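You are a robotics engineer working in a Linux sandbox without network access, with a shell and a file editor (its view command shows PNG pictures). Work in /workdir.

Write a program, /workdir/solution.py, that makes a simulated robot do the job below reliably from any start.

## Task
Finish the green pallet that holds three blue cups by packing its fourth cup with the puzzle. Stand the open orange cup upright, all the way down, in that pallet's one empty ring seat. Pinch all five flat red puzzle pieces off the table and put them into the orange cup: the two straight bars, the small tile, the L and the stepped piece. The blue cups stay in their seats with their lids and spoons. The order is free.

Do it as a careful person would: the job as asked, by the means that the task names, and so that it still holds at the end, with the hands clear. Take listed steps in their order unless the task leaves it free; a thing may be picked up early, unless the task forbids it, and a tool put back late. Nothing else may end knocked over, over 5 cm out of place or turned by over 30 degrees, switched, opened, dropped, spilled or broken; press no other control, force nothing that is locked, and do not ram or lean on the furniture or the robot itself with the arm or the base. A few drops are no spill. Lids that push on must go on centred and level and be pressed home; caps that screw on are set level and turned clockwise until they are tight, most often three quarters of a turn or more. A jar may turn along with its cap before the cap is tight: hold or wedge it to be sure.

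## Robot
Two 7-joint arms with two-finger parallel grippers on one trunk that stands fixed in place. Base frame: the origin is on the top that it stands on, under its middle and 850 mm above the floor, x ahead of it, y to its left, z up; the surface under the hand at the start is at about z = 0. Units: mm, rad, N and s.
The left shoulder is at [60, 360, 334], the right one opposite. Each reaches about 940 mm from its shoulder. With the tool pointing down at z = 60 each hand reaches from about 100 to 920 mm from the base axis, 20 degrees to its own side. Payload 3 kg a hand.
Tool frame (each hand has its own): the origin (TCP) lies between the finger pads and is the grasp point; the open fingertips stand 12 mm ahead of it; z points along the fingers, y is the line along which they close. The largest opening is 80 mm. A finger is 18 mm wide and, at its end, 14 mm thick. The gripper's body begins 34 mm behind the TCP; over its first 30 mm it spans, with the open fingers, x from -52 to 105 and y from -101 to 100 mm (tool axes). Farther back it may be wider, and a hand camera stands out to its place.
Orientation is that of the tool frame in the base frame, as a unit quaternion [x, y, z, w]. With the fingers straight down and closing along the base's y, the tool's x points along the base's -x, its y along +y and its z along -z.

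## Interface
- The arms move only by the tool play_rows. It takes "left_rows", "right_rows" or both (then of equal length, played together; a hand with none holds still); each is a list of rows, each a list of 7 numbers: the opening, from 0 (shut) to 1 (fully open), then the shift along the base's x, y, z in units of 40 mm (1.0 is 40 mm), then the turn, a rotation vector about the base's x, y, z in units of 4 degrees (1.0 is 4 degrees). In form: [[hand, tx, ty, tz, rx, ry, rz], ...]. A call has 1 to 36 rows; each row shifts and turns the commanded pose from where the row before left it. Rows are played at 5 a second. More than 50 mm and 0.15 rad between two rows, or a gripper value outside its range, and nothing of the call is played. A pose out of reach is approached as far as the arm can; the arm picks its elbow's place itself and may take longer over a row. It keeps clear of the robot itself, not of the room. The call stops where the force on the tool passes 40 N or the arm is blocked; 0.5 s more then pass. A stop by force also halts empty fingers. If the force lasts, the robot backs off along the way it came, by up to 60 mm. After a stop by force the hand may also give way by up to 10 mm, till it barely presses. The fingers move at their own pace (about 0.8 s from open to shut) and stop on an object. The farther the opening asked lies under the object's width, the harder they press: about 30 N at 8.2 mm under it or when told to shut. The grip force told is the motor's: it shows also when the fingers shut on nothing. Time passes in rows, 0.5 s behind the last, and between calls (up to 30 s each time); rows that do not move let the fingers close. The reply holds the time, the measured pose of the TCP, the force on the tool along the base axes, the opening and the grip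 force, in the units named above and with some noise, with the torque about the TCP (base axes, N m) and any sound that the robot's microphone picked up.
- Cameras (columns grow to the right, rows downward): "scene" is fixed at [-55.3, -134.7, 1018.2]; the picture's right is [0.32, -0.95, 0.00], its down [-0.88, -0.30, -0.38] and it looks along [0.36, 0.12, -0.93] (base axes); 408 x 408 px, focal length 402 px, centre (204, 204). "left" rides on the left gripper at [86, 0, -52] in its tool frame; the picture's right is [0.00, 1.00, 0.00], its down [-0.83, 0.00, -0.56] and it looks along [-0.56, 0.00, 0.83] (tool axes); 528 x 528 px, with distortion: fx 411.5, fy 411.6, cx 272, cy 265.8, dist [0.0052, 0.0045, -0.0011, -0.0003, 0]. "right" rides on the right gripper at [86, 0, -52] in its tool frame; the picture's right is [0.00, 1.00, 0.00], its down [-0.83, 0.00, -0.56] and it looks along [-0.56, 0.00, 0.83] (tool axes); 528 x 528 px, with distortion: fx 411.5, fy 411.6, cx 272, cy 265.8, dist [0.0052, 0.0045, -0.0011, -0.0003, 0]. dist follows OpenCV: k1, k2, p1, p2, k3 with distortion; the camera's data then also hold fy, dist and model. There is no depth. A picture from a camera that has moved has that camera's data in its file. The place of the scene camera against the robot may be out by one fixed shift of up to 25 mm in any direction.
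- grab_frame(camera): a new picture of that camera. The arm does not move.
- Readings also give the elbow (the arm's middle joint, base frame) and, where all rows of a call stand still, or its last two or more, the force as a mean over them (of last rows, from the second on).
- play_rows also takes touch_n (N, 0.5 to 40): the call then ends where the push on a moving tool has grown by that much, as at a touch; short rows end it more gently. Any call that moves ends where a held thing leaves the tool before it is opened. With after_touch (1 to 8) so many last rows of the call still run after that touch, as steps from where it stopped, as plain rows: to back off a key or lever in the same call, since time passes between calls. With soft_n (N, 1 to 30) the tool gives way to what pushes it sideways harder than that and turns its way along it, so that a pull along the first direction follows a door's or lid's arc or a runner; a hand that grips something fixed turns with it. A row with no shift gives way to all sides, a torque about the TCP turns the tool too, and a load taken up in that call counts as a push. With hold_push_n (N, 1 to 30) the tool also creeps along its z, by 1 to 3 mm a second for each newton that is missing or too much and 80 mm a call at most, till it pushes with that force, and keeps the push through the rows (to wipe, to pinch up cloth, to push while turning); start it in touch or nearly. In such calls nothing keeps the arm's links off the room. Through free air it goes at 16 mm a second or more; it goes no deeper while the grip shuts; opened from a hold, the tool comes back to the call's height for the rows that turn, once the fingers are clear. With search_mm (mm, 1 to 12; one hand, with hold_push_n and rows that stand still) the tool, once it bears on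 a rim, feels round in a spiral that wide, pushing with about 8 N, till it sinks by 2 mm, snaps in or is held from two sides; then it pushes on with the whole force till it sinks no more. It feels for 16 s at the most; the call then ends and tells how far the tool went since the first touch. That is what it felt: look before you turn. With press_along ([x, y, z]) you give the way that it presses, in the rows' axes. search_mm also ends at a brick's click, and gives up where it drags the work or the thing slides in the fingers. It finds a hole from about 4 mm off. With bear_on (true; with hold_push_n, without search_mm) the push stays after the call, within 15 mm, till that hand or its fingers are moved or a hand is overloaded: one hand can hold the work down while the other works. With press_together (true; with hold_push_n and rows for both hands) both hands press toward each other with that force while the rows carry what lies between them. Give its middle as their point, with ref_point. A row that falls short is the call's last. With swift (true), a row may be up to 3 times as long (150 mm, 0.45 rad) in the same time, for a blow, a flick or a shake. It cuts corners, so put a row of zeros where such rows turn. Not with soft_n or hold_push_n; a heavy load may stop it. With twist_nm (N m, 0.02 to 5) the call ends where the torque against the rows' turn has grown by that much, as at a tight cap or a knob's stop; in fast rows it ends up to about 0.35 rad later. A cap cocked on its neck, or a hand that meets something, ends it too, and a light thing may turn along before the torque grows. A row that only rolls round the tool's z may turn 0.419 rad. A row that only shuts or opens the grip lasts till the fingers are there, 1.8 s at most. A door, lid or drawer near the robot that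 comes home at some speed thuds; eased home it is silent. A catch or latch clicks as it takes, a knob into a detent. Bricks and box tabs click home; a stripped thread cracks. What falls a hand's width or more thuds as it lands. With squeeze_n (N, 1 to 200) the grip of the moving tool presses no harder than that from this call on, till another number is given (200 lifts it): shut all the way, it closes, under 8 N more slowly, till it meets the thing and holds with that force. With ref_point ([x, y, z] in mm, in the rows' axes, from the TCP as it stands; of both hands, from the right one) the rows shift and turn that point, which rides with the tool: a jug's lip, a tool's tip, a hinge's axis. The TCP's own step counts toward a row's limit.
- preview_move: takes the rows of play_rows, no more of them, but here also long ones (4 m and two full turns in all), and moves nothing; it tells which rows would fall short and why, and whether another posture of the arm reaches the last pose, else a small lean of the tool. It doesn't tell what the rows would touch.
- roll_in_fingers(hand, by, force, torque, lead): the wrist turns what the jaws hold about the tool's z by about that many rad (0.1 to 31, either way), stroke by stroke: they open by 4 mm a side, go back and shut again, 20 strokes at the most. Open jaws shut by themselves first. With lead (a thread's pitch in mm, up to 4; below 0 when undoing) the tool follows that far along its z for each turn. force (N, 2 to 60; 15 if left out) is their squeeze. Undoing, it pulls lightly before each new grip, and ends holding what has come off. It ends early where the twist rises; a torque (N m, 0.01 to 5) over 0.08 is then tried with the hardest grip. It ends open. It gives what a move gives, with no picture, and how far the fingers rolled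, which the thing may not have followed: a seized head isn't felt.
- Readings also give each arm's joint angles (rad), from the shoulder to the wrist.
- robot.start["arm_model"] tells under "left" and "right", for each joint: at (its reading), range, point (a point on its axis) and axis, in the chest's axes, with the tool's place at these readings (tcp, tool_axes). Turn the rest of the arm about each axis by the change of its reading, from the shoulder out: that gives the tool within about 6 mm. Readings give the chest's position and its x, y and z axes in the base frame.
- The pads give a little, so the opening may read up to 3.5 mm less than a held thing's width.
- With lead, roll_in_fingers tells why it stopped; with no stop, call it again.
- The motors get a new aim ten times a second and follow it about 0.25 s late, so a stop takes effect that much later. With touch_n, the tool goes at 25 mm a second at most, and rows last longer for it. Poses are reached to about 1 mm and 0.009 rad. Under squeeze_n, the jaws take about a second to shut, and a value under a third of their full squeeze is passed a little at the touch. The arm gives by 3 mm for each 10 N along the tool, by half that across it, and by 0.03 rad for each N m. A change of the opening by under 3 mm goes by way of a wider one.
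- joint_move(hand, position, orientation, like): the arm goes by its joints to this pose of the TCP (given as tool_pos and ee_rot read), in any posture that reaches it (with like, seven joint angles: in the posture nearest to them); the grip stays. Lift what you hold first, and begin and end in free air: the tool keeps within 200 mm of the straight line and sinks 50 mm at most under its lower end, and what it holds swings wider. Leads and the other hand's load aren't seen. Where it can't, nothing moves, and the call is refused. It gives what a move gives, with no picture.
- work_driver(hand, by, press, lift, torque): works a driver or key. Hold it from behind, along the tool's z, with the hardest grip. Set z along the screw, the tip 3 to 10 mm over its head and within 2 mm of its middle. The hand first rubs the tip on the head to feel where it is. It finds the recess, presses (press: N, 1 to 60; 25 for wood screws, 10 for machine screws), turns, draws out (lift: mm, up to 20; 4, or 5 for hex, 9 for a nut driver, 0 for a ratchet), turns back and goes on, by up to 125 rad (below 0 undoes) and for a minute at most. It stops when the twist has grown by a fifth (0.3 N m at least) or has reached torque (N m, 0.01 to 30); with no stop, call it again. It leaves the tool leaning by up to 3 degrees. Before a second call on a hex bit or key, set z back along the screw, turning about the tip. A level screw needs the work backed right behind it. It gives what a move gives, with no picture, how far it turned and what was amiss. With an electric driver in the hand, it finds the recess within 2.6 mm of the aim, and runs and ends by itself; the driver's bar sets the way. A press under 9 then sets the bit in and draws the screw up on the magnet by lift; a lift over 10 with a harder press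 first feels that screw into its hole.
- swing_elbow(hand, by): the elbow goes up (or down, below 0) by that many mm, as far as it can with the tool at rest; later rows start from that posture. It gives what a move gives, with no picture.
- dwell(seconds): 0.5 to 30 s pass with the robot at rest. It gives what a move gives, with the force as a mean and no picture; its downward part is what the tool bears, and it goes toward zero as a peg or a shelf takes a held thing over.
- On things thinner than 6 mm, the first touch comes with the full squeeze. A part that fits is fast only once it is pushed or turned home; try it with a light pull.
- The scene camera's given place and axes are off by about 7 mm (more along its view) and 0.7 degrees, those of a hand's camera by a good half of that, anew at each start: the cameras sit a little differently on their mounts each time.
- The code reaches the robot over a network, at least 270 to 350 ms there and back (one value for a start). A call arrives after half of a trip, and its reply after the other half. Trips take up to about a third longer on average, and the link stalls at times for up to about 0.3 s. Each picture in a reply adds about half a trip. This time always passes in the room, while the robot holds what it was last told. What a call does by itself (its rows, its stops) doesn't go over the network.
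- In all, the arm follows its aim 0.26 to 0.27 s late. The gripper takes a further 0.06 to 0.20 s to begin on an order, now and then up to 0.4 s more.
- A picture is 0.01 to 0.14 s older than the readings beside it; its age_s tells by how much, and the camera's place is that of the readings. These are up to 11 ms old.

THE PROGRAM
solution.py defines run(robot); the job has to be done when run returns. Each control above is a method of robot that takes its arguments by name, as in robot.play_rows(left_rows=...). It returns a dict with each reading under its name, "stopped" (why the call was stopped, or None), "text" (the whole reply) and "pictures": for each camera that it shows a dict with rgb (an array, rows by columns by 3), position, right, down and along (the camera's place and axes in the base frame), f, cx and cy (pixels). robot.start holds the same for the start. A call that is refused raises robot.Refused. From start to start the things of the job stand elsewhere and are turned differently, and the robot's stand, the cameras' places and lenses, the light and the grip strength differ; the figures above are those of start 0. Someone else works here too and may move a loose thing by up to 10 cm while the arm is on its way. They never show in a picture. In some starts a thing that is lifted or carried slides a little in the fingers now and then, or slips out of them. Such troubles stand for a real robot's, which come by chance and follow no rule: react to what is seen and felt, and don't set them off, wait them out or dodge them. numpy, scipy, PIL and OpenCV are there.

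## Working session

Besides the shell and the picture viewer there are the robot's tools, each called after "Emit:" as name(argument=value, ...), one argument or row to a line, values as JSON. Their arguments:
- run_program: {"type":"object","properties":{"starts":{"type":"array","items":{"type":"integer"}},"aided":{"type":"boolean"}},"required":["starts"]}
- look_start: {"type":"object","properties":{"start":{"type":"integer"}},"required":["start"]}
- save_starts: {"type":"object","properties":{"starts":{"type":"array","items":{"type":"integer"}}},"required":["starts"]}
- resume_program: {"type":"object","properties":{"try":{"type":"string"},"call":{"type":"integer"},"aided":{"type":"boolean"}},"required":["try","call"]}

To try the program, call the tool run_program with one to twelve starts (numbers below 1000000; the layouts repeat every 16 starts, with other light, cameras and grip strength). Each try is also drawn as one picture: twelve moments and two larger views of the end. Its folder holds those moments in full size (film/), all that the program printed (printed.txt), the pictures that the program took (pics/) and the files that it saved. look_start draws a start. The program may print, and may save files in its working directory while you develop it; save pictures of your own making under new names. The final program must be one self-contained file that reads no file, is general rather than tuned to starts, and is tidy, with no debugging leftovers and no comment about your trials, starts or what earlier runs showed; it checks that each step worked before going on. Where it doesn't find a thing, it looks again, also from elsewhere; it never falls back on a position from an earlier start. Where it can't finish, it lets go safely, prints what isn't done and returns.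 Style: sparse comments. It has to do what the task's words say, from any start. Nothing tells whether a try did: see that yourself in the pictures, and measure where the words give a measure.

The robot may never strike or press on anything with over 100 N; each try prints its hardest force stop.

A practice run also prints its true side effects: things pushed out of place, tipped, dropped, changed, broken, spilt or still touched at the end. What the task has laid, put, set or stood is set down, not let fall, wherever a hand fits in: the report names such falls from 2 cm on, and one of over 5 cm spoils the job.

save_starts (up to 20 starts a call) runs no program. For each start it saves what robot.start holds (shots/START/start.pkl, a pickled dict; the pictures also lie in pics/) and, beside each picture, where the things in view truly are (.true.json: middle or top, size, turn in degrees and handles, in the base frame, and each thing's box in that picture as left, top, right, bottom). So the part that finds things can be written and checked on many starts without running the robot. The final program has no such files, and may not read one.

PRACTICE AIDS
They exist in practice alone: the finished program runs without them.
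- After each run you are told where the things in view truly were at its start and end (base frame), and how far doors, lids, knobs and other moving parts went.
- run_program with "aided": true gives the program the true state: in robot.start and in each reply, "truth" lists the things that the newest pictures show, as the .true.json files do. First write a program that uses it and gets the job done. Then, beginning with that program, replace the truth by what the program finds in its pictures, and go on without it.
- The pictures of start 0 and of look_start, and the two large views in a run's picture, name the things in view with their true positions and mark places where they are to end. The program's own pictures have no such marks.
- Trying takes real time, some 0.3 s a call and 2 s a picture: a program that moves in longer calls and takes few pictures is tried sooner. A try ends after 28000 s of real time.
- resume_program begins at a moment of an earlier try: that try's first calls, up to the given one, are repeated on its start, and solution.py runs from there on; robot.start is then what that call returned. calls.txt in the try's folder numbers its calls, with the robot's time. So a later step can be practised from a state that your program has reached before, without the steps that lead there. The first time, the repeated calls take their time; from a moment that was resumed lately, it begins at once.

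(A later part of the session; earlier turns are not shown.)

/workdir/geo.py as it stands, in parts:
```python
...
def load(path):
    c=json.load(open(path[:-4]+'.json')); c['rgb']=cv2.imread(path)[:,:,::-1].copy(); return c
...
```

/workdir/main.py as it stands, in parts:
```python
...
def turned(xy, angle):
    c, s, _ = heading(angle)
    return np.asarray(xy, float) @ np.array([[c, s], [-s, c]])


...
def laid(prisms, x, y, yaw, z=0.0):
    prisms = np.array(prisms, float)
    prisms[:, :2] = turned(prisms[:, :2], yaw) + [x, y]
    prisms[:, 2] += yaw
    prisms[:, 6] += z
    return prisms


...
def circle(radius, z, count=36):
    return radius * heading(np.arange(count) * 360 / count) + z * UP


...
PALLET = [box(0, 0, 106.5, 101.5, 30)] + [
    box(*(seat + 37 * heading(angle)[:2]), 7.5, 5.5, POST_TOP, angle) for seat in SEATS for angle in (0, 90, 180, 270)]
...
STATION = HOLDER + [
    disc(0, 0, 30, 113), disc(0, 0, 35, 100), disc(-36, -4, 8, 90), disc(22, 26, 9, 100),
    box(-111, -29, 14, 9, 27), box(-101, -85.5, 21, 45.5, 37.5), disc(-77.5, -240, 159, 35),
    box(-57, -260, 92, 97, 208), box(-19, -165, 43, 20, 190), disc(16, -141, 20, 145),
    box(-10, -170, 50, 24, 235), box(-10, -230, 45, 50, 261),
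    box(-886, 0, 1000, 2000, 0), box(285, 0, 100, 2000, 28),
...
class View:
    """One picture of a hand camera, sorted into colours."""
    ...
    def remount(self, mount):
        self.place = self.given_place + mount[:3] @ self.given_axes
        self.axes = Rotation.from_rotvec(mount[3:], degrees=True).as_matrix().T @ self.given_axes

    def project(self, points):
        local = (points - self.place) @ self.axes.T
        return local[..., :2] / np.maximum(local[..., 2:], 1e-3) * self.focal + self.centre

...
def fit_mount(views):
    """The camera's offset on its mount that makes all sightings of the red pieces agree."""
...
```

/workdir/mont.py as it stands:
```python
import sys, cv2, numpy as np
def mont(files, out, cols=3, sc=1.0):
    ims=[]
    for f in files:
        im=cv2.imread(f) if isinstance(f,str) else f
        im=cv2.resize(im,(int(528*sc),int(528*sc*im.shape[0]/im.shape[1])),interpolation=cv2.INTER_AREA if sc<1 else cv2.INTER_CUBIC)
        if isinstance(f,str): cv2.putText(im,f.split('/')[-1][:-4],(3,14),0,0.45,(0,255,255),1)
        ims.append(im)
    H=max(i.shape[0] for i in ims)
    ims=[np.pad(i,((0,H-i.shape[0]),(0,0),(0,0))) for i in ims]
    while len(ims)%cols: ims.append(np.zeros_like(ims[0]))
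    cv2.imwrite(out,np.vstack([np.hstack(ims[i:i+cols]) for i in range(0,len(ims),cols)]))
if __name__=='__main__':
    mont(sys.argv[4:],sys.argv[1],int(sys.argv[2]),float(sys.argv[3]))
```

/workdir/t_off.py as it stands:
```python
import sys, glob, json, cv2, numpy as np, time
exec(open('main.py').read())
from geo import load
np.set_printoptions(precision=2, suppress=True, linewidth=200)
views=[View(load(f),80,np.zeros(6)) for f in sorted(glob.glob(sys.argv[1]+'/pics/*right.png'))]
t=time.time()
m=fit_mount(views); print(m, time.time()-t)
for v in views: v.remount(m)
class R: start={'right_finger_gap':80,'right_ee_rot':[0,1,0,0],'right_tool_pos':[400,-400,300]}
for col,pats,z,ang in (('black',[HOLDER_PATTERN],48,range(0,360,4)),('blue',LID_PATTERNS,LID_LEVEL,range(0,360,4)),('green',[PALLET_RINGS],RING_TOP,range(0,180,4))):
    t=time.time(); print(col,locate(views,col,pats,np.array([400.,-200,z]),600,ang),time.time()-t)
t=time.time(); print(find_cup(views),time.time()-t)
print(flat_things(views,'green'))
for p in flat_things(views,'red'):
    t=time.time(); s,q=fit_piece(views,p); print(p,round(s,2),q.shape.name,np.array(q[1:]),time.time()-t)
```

```bash
cd /workdir; cut -c1-230 runs/010_start0/log.txt | grep -v grab; tail -1 runs/010_start4/log.txt; python3 mont.py tmp/m.png 6 0.55 $(ls runs/010_start0/pics/0*_right.png | tail -11) runs/010_start0/pics/025_scene.png $(ls runs/010_start4/pics/0*_right.png | tail -11) runs/010_start4/pics/025_scene.png
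```

```text
[  1     4s    2r] play l 13  [258.6 379.9 558.4] [ 0.1 -0.1 -0.1] F [-0.6, -0.6, -0.4] gap 80.1 q [ 0.38 -1.06 -0.18  2.28 -0.17  1.92  0.23] 
[  2     4s    3r] play r 1  [ 397.1 -402.3  353.2] [0.1 0.  0. ] F [-0.5, 0.1, -0.6] gap 80.0 q [-0.12 -0.68 -0.01  2.64 -0.01  1.18 -0.12] 
[  3     8s    5r] play r 14  [ 381.2 -546.3  448.8] [-30.   34.3  -0. ] F [0.1, 1.5, -0.2] gap 80.0 q [-0.33 -0.19 -0.18  1.94 -0.02  1.98  0.03] 
[  5    11s    9r] play r 6  [ 487.7 -629.   436.4] [-32.2  14.2  -0.2] F [1.0, -0.2, 0.2] gap 80.0 q [-0.35 -0.01 -0.21  1.78 -0.    1.63  0.  ] 
[  7    14s   12r] play r 8  [ 548.3 -403.2  431.7] [-5.  12.3  0. ] F [0.8, -0.2, -0.2] gap 80.0 q [-0.11 -0.08  0.02  1.87  0.    1.57 -0.  ] 
[  9    18s   16r] play r 10  [ 426.3 -296.   449.1] [10.1 33.9  0.2] F [1.1, -0.1, -0.3] gap 80.0 q [ 0.01 -0.19  0.14  1.94  0.02  1.98 -0.03] 
[ 11    21s   20r] play r 10  [ 515.2 -176.4  431.1] [21.8 12.4 -0.1] F [-0.1, -0.3, -0.3] gap 80.0 q [ 0.12 -0.08  0.26  1.87  0.02  1.57 -0.01] 
[ 13    24s   24r] play r 9  [422.8  71.9 395.5] [49.9  0.2 -0.1] F [-0.2, 0.0, -0.1] gap 80.0 q [ 0.37  0.02  0.51  1.89 -0.01  1.25  0.01] 
[ 15    27s   28r] play r 5  [356.8  -8.2 439.5] [50.3 15.9  0.1] F [-0.5, -0.6, -0.7] gap 80.0 q [ 0.35 -0.15  0.48  1.9   0.06  1.65 -0.06] 
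[ 17    29s   31r] play r 5  [272.8 -55.9 448.3] [55.  34.1 -0.1] F [0.0, 0.2, 0.1] gap 80.0 q [ 0.4  -0.22  0.51  1.95  0.05  1.98 -0.09] 
[ 18    29s   32r]    flat_things (red) -> ([345.5  -79.98   9.  ], [ 399.89 -432.85    3.  ], [ 561.6  -219.66    8.  ], [498.29 -67.7    4.  ], [ 382.23 -284.85    4.  ]) cpu 0.0
[ 19    35s   35r] play r 20  [ 377.2 -151.7  333.2] [-47.8  14.3   0.2] F [0.7, -0.6, -0.7] gap 80.0 q [-0.   -0.53  0.43  2.53  0.48  1.23  1.01] 
[ 21    40s   41r] play r 20  [ 413.6 -329.7  318.4] [82.8  6.3  0. ] F [-0.6, -0.1, -0.3] gap 80.0 q [ 0.21 -0.58 -0.07  2.66 -0.16  1.09 -1.22] 
[ 23    45s   45r] play r 14  [ 457.8 -216.2  339.5] [162.4  22.3  -0.2] F [0.3, -0.2, -0.5] gap 80.0 q [ 0.51 -0.53 -0.1   2.66 -0.45  0.76 -2.13] 
[ 24    45s   47r]    fit_mount () -> [0.46 1.99 5.86 0.46 0.15 0.07] cpu 0.3
[ 25    45s   48r] END cpu 3.771199933
[ 25    44s   45r] END cpu 3.270196179[ WARN:0@0.202] global loadsave.cpp:275 findDecoder imread_('runs/010_start0/pics/025_scene.png'): can't open/read file: check file path/integrity
Traceback (most recent call last):
  File "/workdir/mont.py", line 14, in <module>
    mont(sys.argv[4:],sys.argv[1],int(sys.argv[2]),float(sys.argv[3]))
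    ~~~~^^^^^^^^^^^^^^^^^^^^^^^^^^^^^^^^^^^^^^^^^^^^^^^^^^^^^^^^^^^^^^
  File "/workdir/mont.py", line 6, in mont
    im=cv2.resize(im,(int(528*sc),int(528*sc*im.shape[0]/im.shape[1])),interpolation=cv2.INTER_AREA if sc<1 else cv2.INTER_CUBIC)
                                             ^^^^^^^^
AttributeError: 'NoneType' object has no attribute 'shape'
```

View /workdir/tmp/m.png

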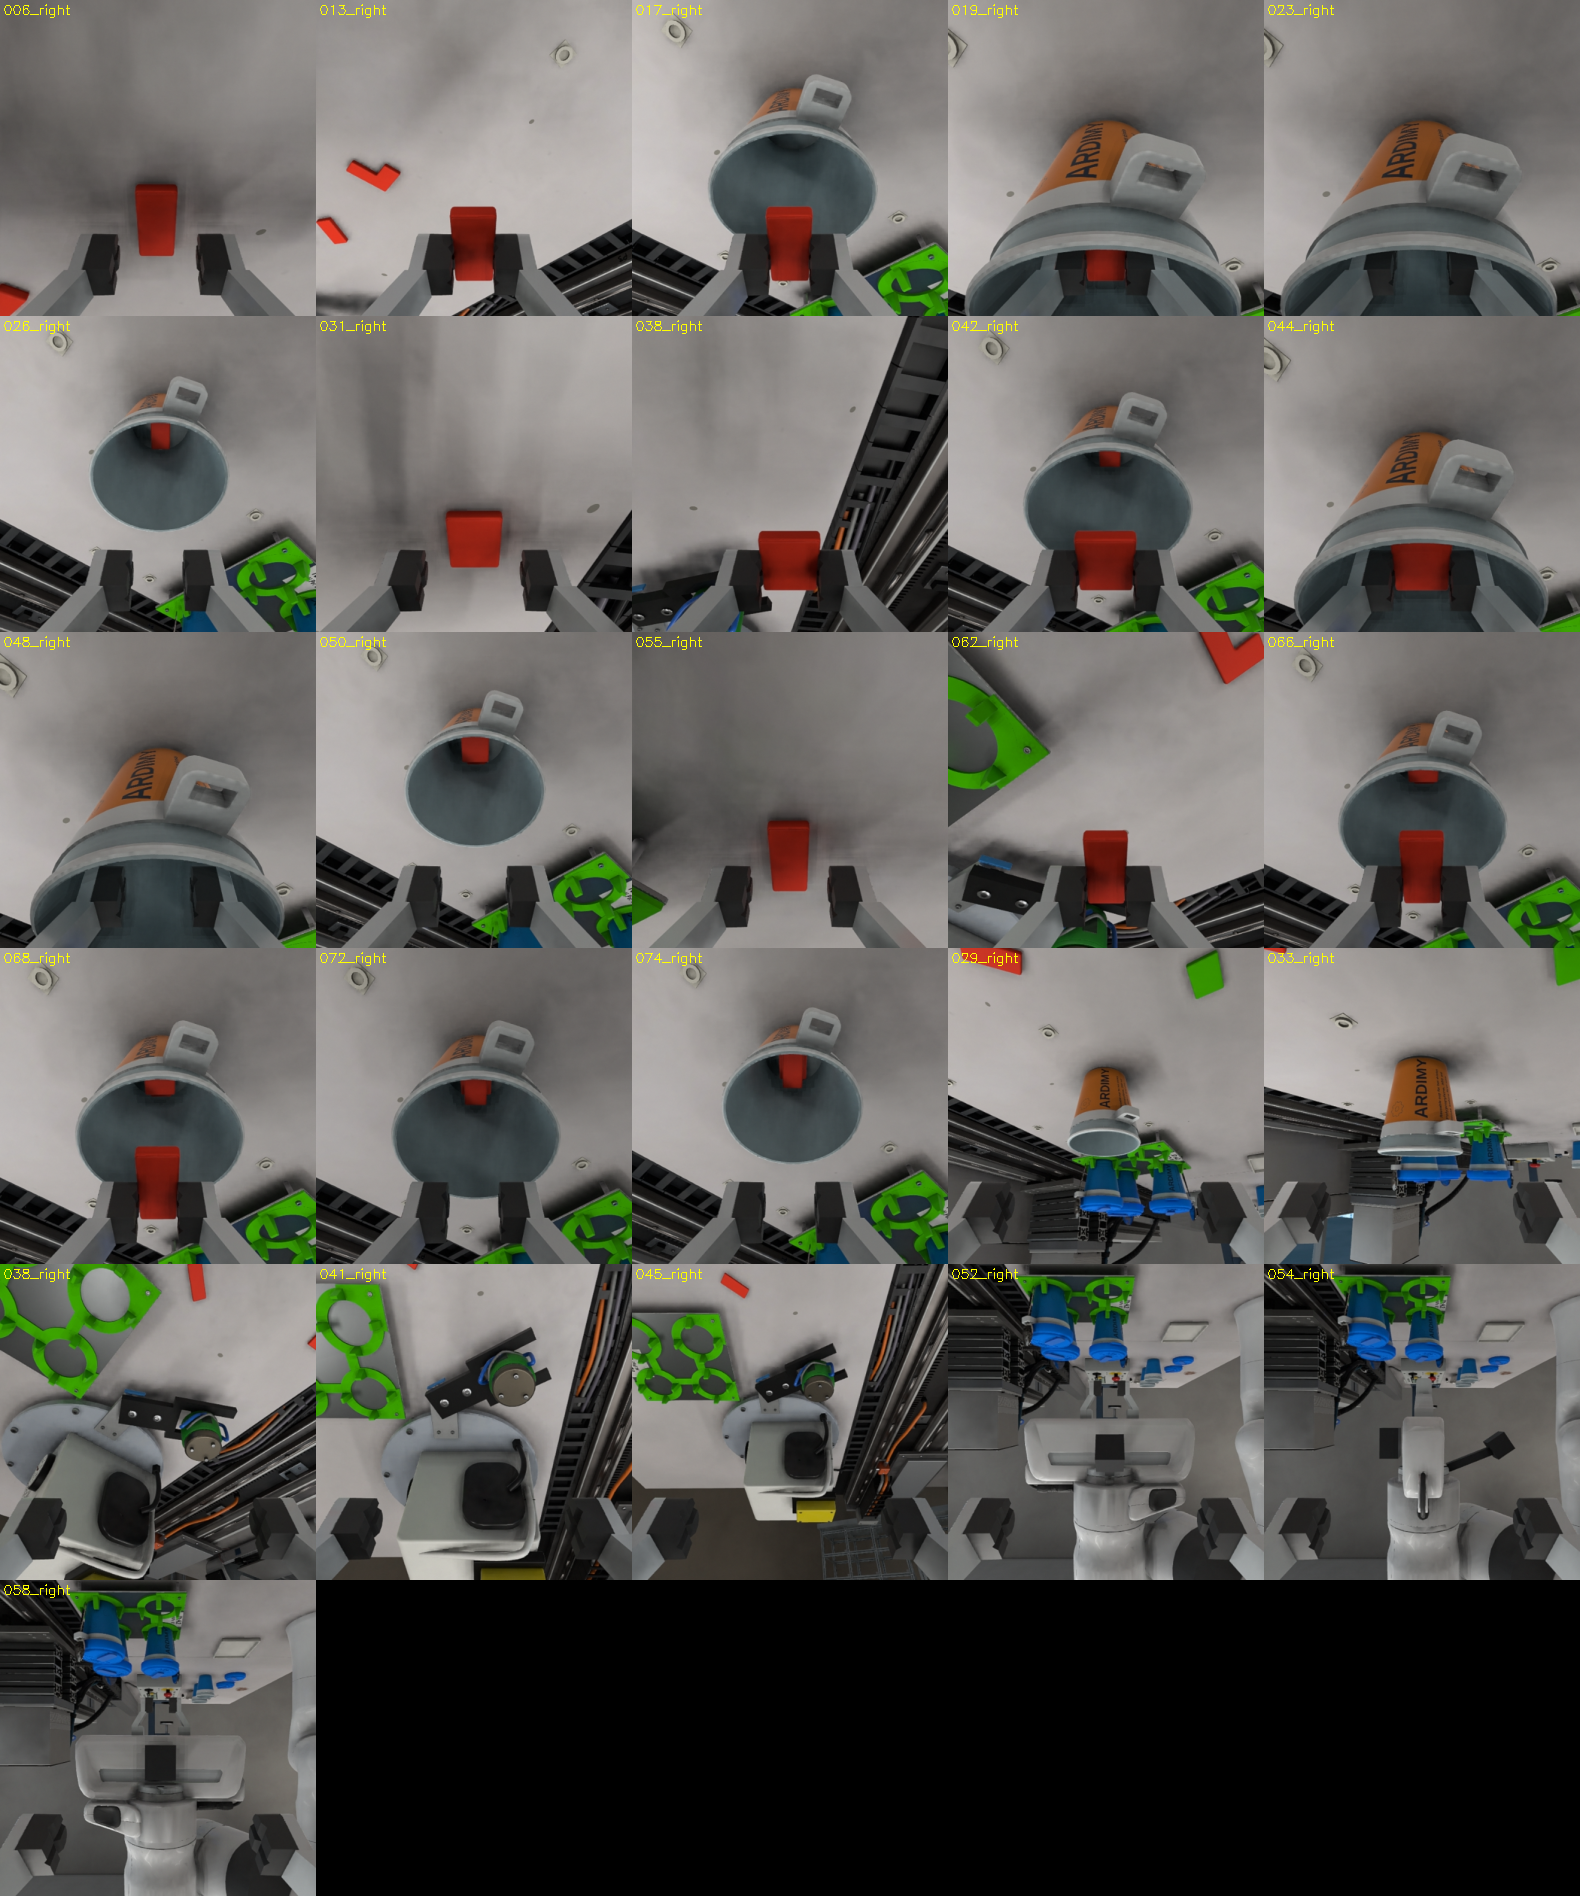

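```bash
cd /workdir && python3 mont.py tmp/m2.png 6 0.5 $(ls runs/010_start0/pics/0*_right.png | tail -11) $(ls runs/010_start0/pics/*_scene.png | tail -1) $(ls runs/010_start4/pics/0*_right.png | tail -11) $(ls runs/010_start4/pics/*_scene.png | tail -1); for s in 0 4 9 15; do echo == $s; python3 t_off.py runs/010_start$s | cut -c1-150; done
```

```text
== 0
[0.29 2.45 6.14 0.51 0.17 0.08] 0.3293912410736084
black (np.float64(0.6371934363142299), 0, array([873.03, 236.86, 288.99])) 1.6011836528778076
blue (np.float64(0.47213556520690547), 0, array([253.51, 104.22,  50.35])) 2.798851490020752
green (np.float64(0.5137520788275118), 0, array([ 569.8 , -498.32,   45.01])) 1.0454413890838623
Cup(foot=array([209.8 , -50.97,   0.  ]), loop=312.0) 4.02100133895874
[array([226.13, 265.39,   3.  ]), array([ 336.33, -237.08,    3.  ]), array([ 802.5 , -315.04,   12.  ]), array([ 488.87, -481.24,    3.  ]), array([3
[344.55 -77.57   3.  ] 0.89 L [339.39 -79.76   0.    62.02] 1.9187631607055664
[ 394.43 -430.52    3.  ] 0.88 stepped piece [ 397.44 -427.54    0.    197.49] 1.8964362144470215
[ 377.97 -284.14    3.  ] 0.86 tile [ 378.15 -284.1     0.    201.2 ] 1.8925504684448242
[ 562.14 -217.77    3.  ] 0.88 bar [ 561.99 -217.76    0.    334.86] 1.801931381225586
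[497.43 -67.68   3.  ] 0.88 bar [497.44 -67.09   0.    16.41] 1.704822063446045
== 4
[ 0.86 -1.49  0.83  0.31 -0.16  0.08] 0.2314462661743164
black (np.float64(0.6774564709608742), 0, array([ 523.74, -608.72,   -0.  ])) 1.3846404552459717
blue (np.float64(0.754630508601985), 0, array([451.36,  86.13,   0.06])) 2.1759986877441406
green (np.float64(0.5431732684913121), 0, array([ 251.26, -603.73,   -0.  ])) 0.8812003135681152
Cup(foot=array([432.34, -61.48,   0.  ]), loop=354.0) 5.07950496673584
[array([ 270.61, -233.77,    3.  ]), array([ 521.93, -622.49,    3.  ]), array([ 522.68, -584.24,   70.  ]), array([ 211.83, -534.88,    3.  ]), array
[ 244.63 -457.4     3.  ] 0.86 tile [ 244.73 -457.54    0.     40.92] 1.8198001384735107
[ 624.5  -586.02    3.  ] 0.73 stepped piece [ 627.08 -583.43    0.    184.71] 2.2959654331207275
[ 535.47 -540.57    3.  ] 0.88 bar [ 535.41 -540.63    0.     70.28] 2.3095386028289795
[ 465.48 -546.71    3.  ] 0.9 bar [ 465.57 -546.53    0.     15.46] 2.2306363582611084
[ 263.54 -174.23    3.  ] 0.9 L [ 261.6  -168.74    0.    327.81] 1.8204536437988281
[1248.8  -690.78    3.  ] 0.55 stepped piece [1218.41 -682.82    0.    159.42] 1.967820644378662
== 9
[ 3.26  0.66 -5.5   0.01 -0.46  0.55] 0.24589037895202637
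black (np.float64(0.6656739519006392), 0, array([ 473.66, -608.63,    0.07])) 1.4262280464172363
blue (np.float64(0.7727660874435025), 0, array([363.76, 140.7 ,  -0.01])) 2.2688701152801514
green (np.float64(0.5391699616423364), 0, array([ 201.25, -603.74,    0.  ])) 0.7294552326202393
Cup(foot=array([232.04, -61.44,   0.  ]), loop=108.0) 6.260627746582031
[array([ 181.82, -179.39,    3.  ]), array([446.5 , 236.55,  38.  ]), array([497.57, 127.82,   3.  ]), array([ 284.89, -647.94,    3.  ]), array([ 291
[ 538.62 -426.55    3.  ] 0.89 stepped piece [ 541.94 -424.04    0.    183.91] 1.8952817916870117
[445.89 -86.95   2.  ] 0.9 bar [445.93 -87.4    0.   118.94] 1.8682174682617188
[ 370.12 -277.82    3.  ] 0.91 L [ 373.43 -282.27    0.    161.01] 1.8674254417419434
[ 345.79 -600.36    3.  ] 0.87 tile [ 345.97 -600.13    0.    232.79] 1.8762125968933105
[ 383.7  -207.49    3.  ] 0.9 bar [ 384.02 -207.33    0.    151.12] 1.7759323120117188
[1200.61 -696.55    3.  ] 0.55 stepped piece [1164.97 -686.04    0.    161.37] 1.6698188781738281
[1120.14 -685.04    3.  ] 0.32 stepped piece [1121.4  -685.37    0.    150.28] 1.7544660568237305
== 15
[-1.07  3.37  8.77  0.28 -0.25  0.22] 0.3260514736175537
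black (np.float64(0.6631706544864603), 0, array([ 524.51, -607.61,    1.2 ])) 1.4824371337890625
blue (np.float64(0.7706970153052505), 0, array([451.24,  71.21,   0.01])) 2.551997423171997
green (np.float64(0.5385789149774285), 0, array([ 251.22, -603.76,    0.03])) 0.827406644821167
Cup(foot=array([288.94, -91.93,   0.  ]), loop=201.0) 3.3248815536499023
[array([ 270.95, -247.81,    3.  ]), array([ 332.74, -515.25,    3.  ]), array([532.22,  93.24,   3.  ]), array([ 332.36, -538.65,    3.  ]), array([ 
[ 594.93 -555.8     3.  ] 0.84 tile [ 594.95 -555.66    0.     57.37] 1.6178600788116455
[ 415.28 -343.82    3.  ] 0.9 L [ 409.91 -345.9     0.     63.05] 2.09649920463562
[ 427.29 -720.33   39.  ] 0.89 stepped piece [ 431.16 -719.28   36.    167.04] 2.229506731033325
[ 576.8  -264.79    3.  ] 0.87 bar [ 576.82 -264.48    0.     88.2 ] 2.171715497970581
[ 470.83 -307.04    3.  ] 0.89 bar [ 470.81 -306.69    0.     24.62] 2.0610134601593018
[1252.38 -663.36    3.  ] 0.42 stepped piece [1239.31 -661.84    0.    353.95] 1.9849791526794434
```

View /workdir/tmp/m2.png

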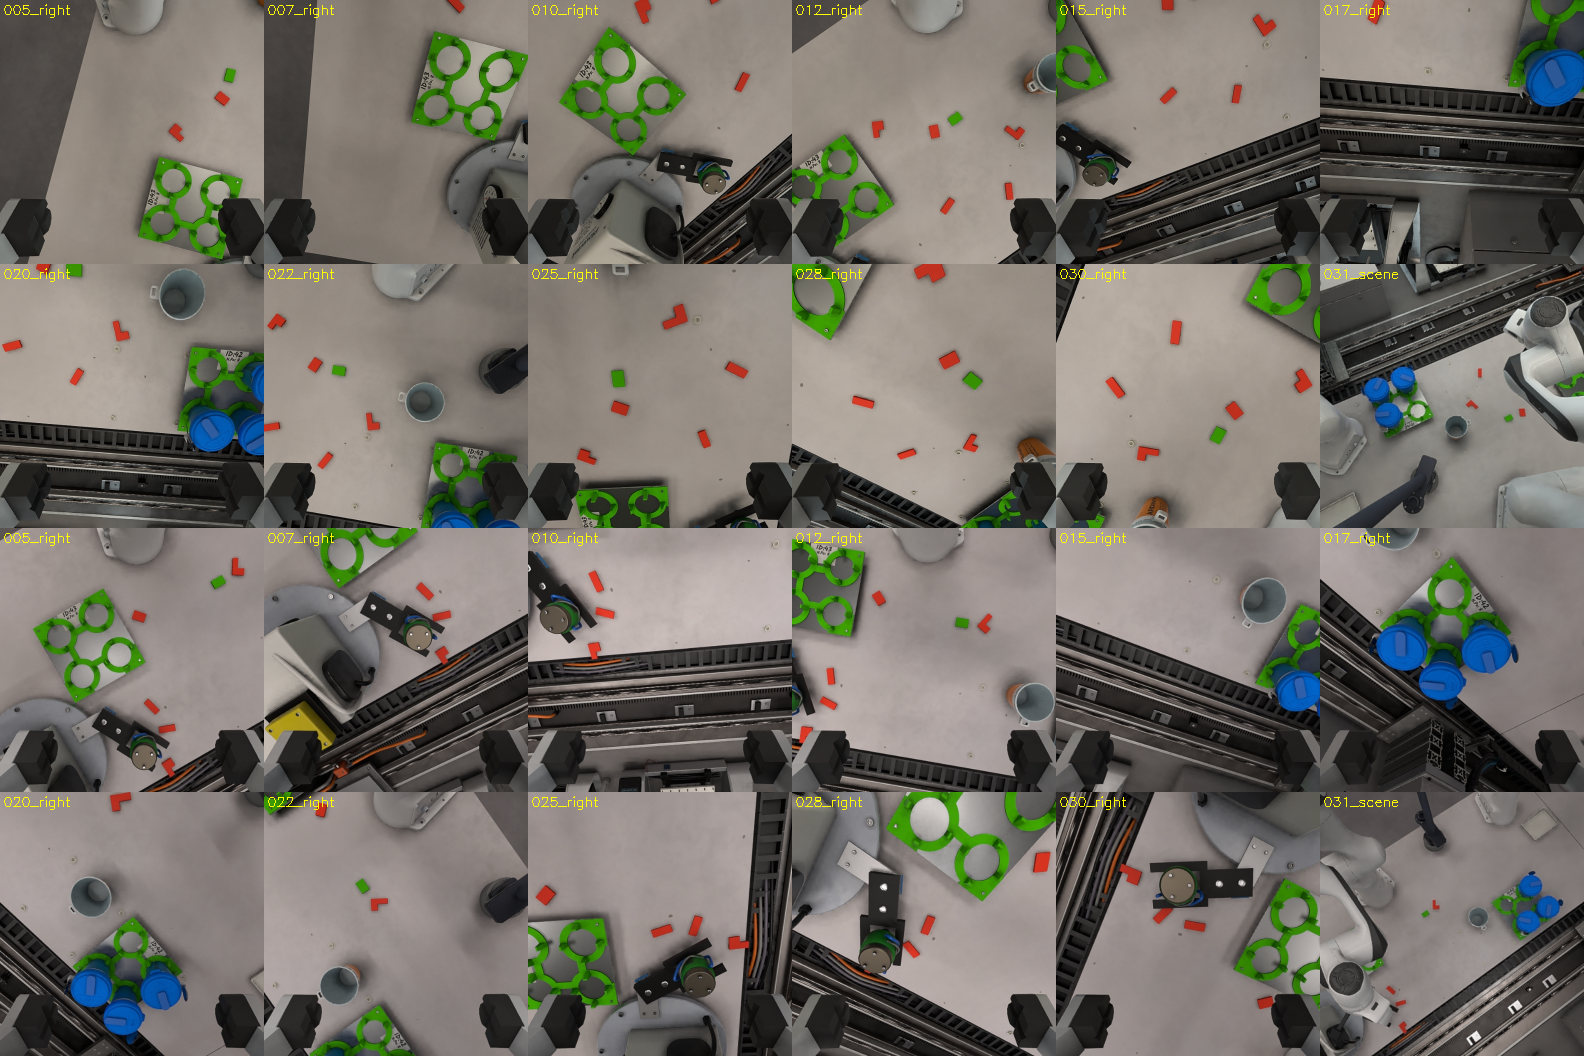

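```bash
cd /workdir && cat > ov.py <<'EOF'
import sys, glob, cv2, numpy as np
exec(open('main.py').read())
from geo import load
def outline(p):
    x,y,a,hx,hy,r,top=p
    if r>0: pts=circle(r,0,48)[:,:2]
    else: pts=np.array([(hx*u,hy*v) for u,v in ((1,1),(1,-1),(-1,-1),(-1,1))])
    pts=np.vstack([np.linspace(pts[i],pts[(i+1)%len(pts)],2 if r else 40) for i in range(len(pts))])
    return np.c_[turned(pts,a)+[x,y],np.full(len(pts),top)]
def draw(f,view,prisms,centre,half,s=3):
    im=cv2.imread(f); c=view.project(np.array(centre,float)); 
    M=np.array([[s,0,-s*c[0]+s*half],[0,s,-s*c[1]+s*half]],float)
    im=cv2.warpAffine(im,M,(2*s*half,2*s*half),flags=cv2.INTER_CUBIC)
    for p in prisms:
        uv=view.project(outline(p))@M[:,:2].T+M[:,2]
        cv2.polylines(im,[np.clip(uv,-9000,9000).astype(np.int32)],False,(0,255,255),1)
    return im
if __name__=='__main__':
    fs=sorted(glob.glob('runs/010_start4/pics/*right.png'))[1:]
    views=[View(load(f),80,np.zeros(6)) for f in fs]; m=fit_mount(views)
    for v in views: v.remount(m)
    st=laid(STATION,523.74,-608.72,0); pal=laid(PALLET,251.26,-603.73,0)
    P=np.vstack([st,pal])
    ims=[draw(fs[i],views[i],P,c,130,3) for i,c in ((1,(510,-660,49)),(10,(500,-620,49)),(9,(490,-620,49)),(0,(250,-600,30)))]
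    cv2.imwrite('tmp/o.png',np.vstack([np.hstack(ims[:2]),np.hstack(ims[2:])]))
EOF
python3 ov.py
```

```text
(no output)
```

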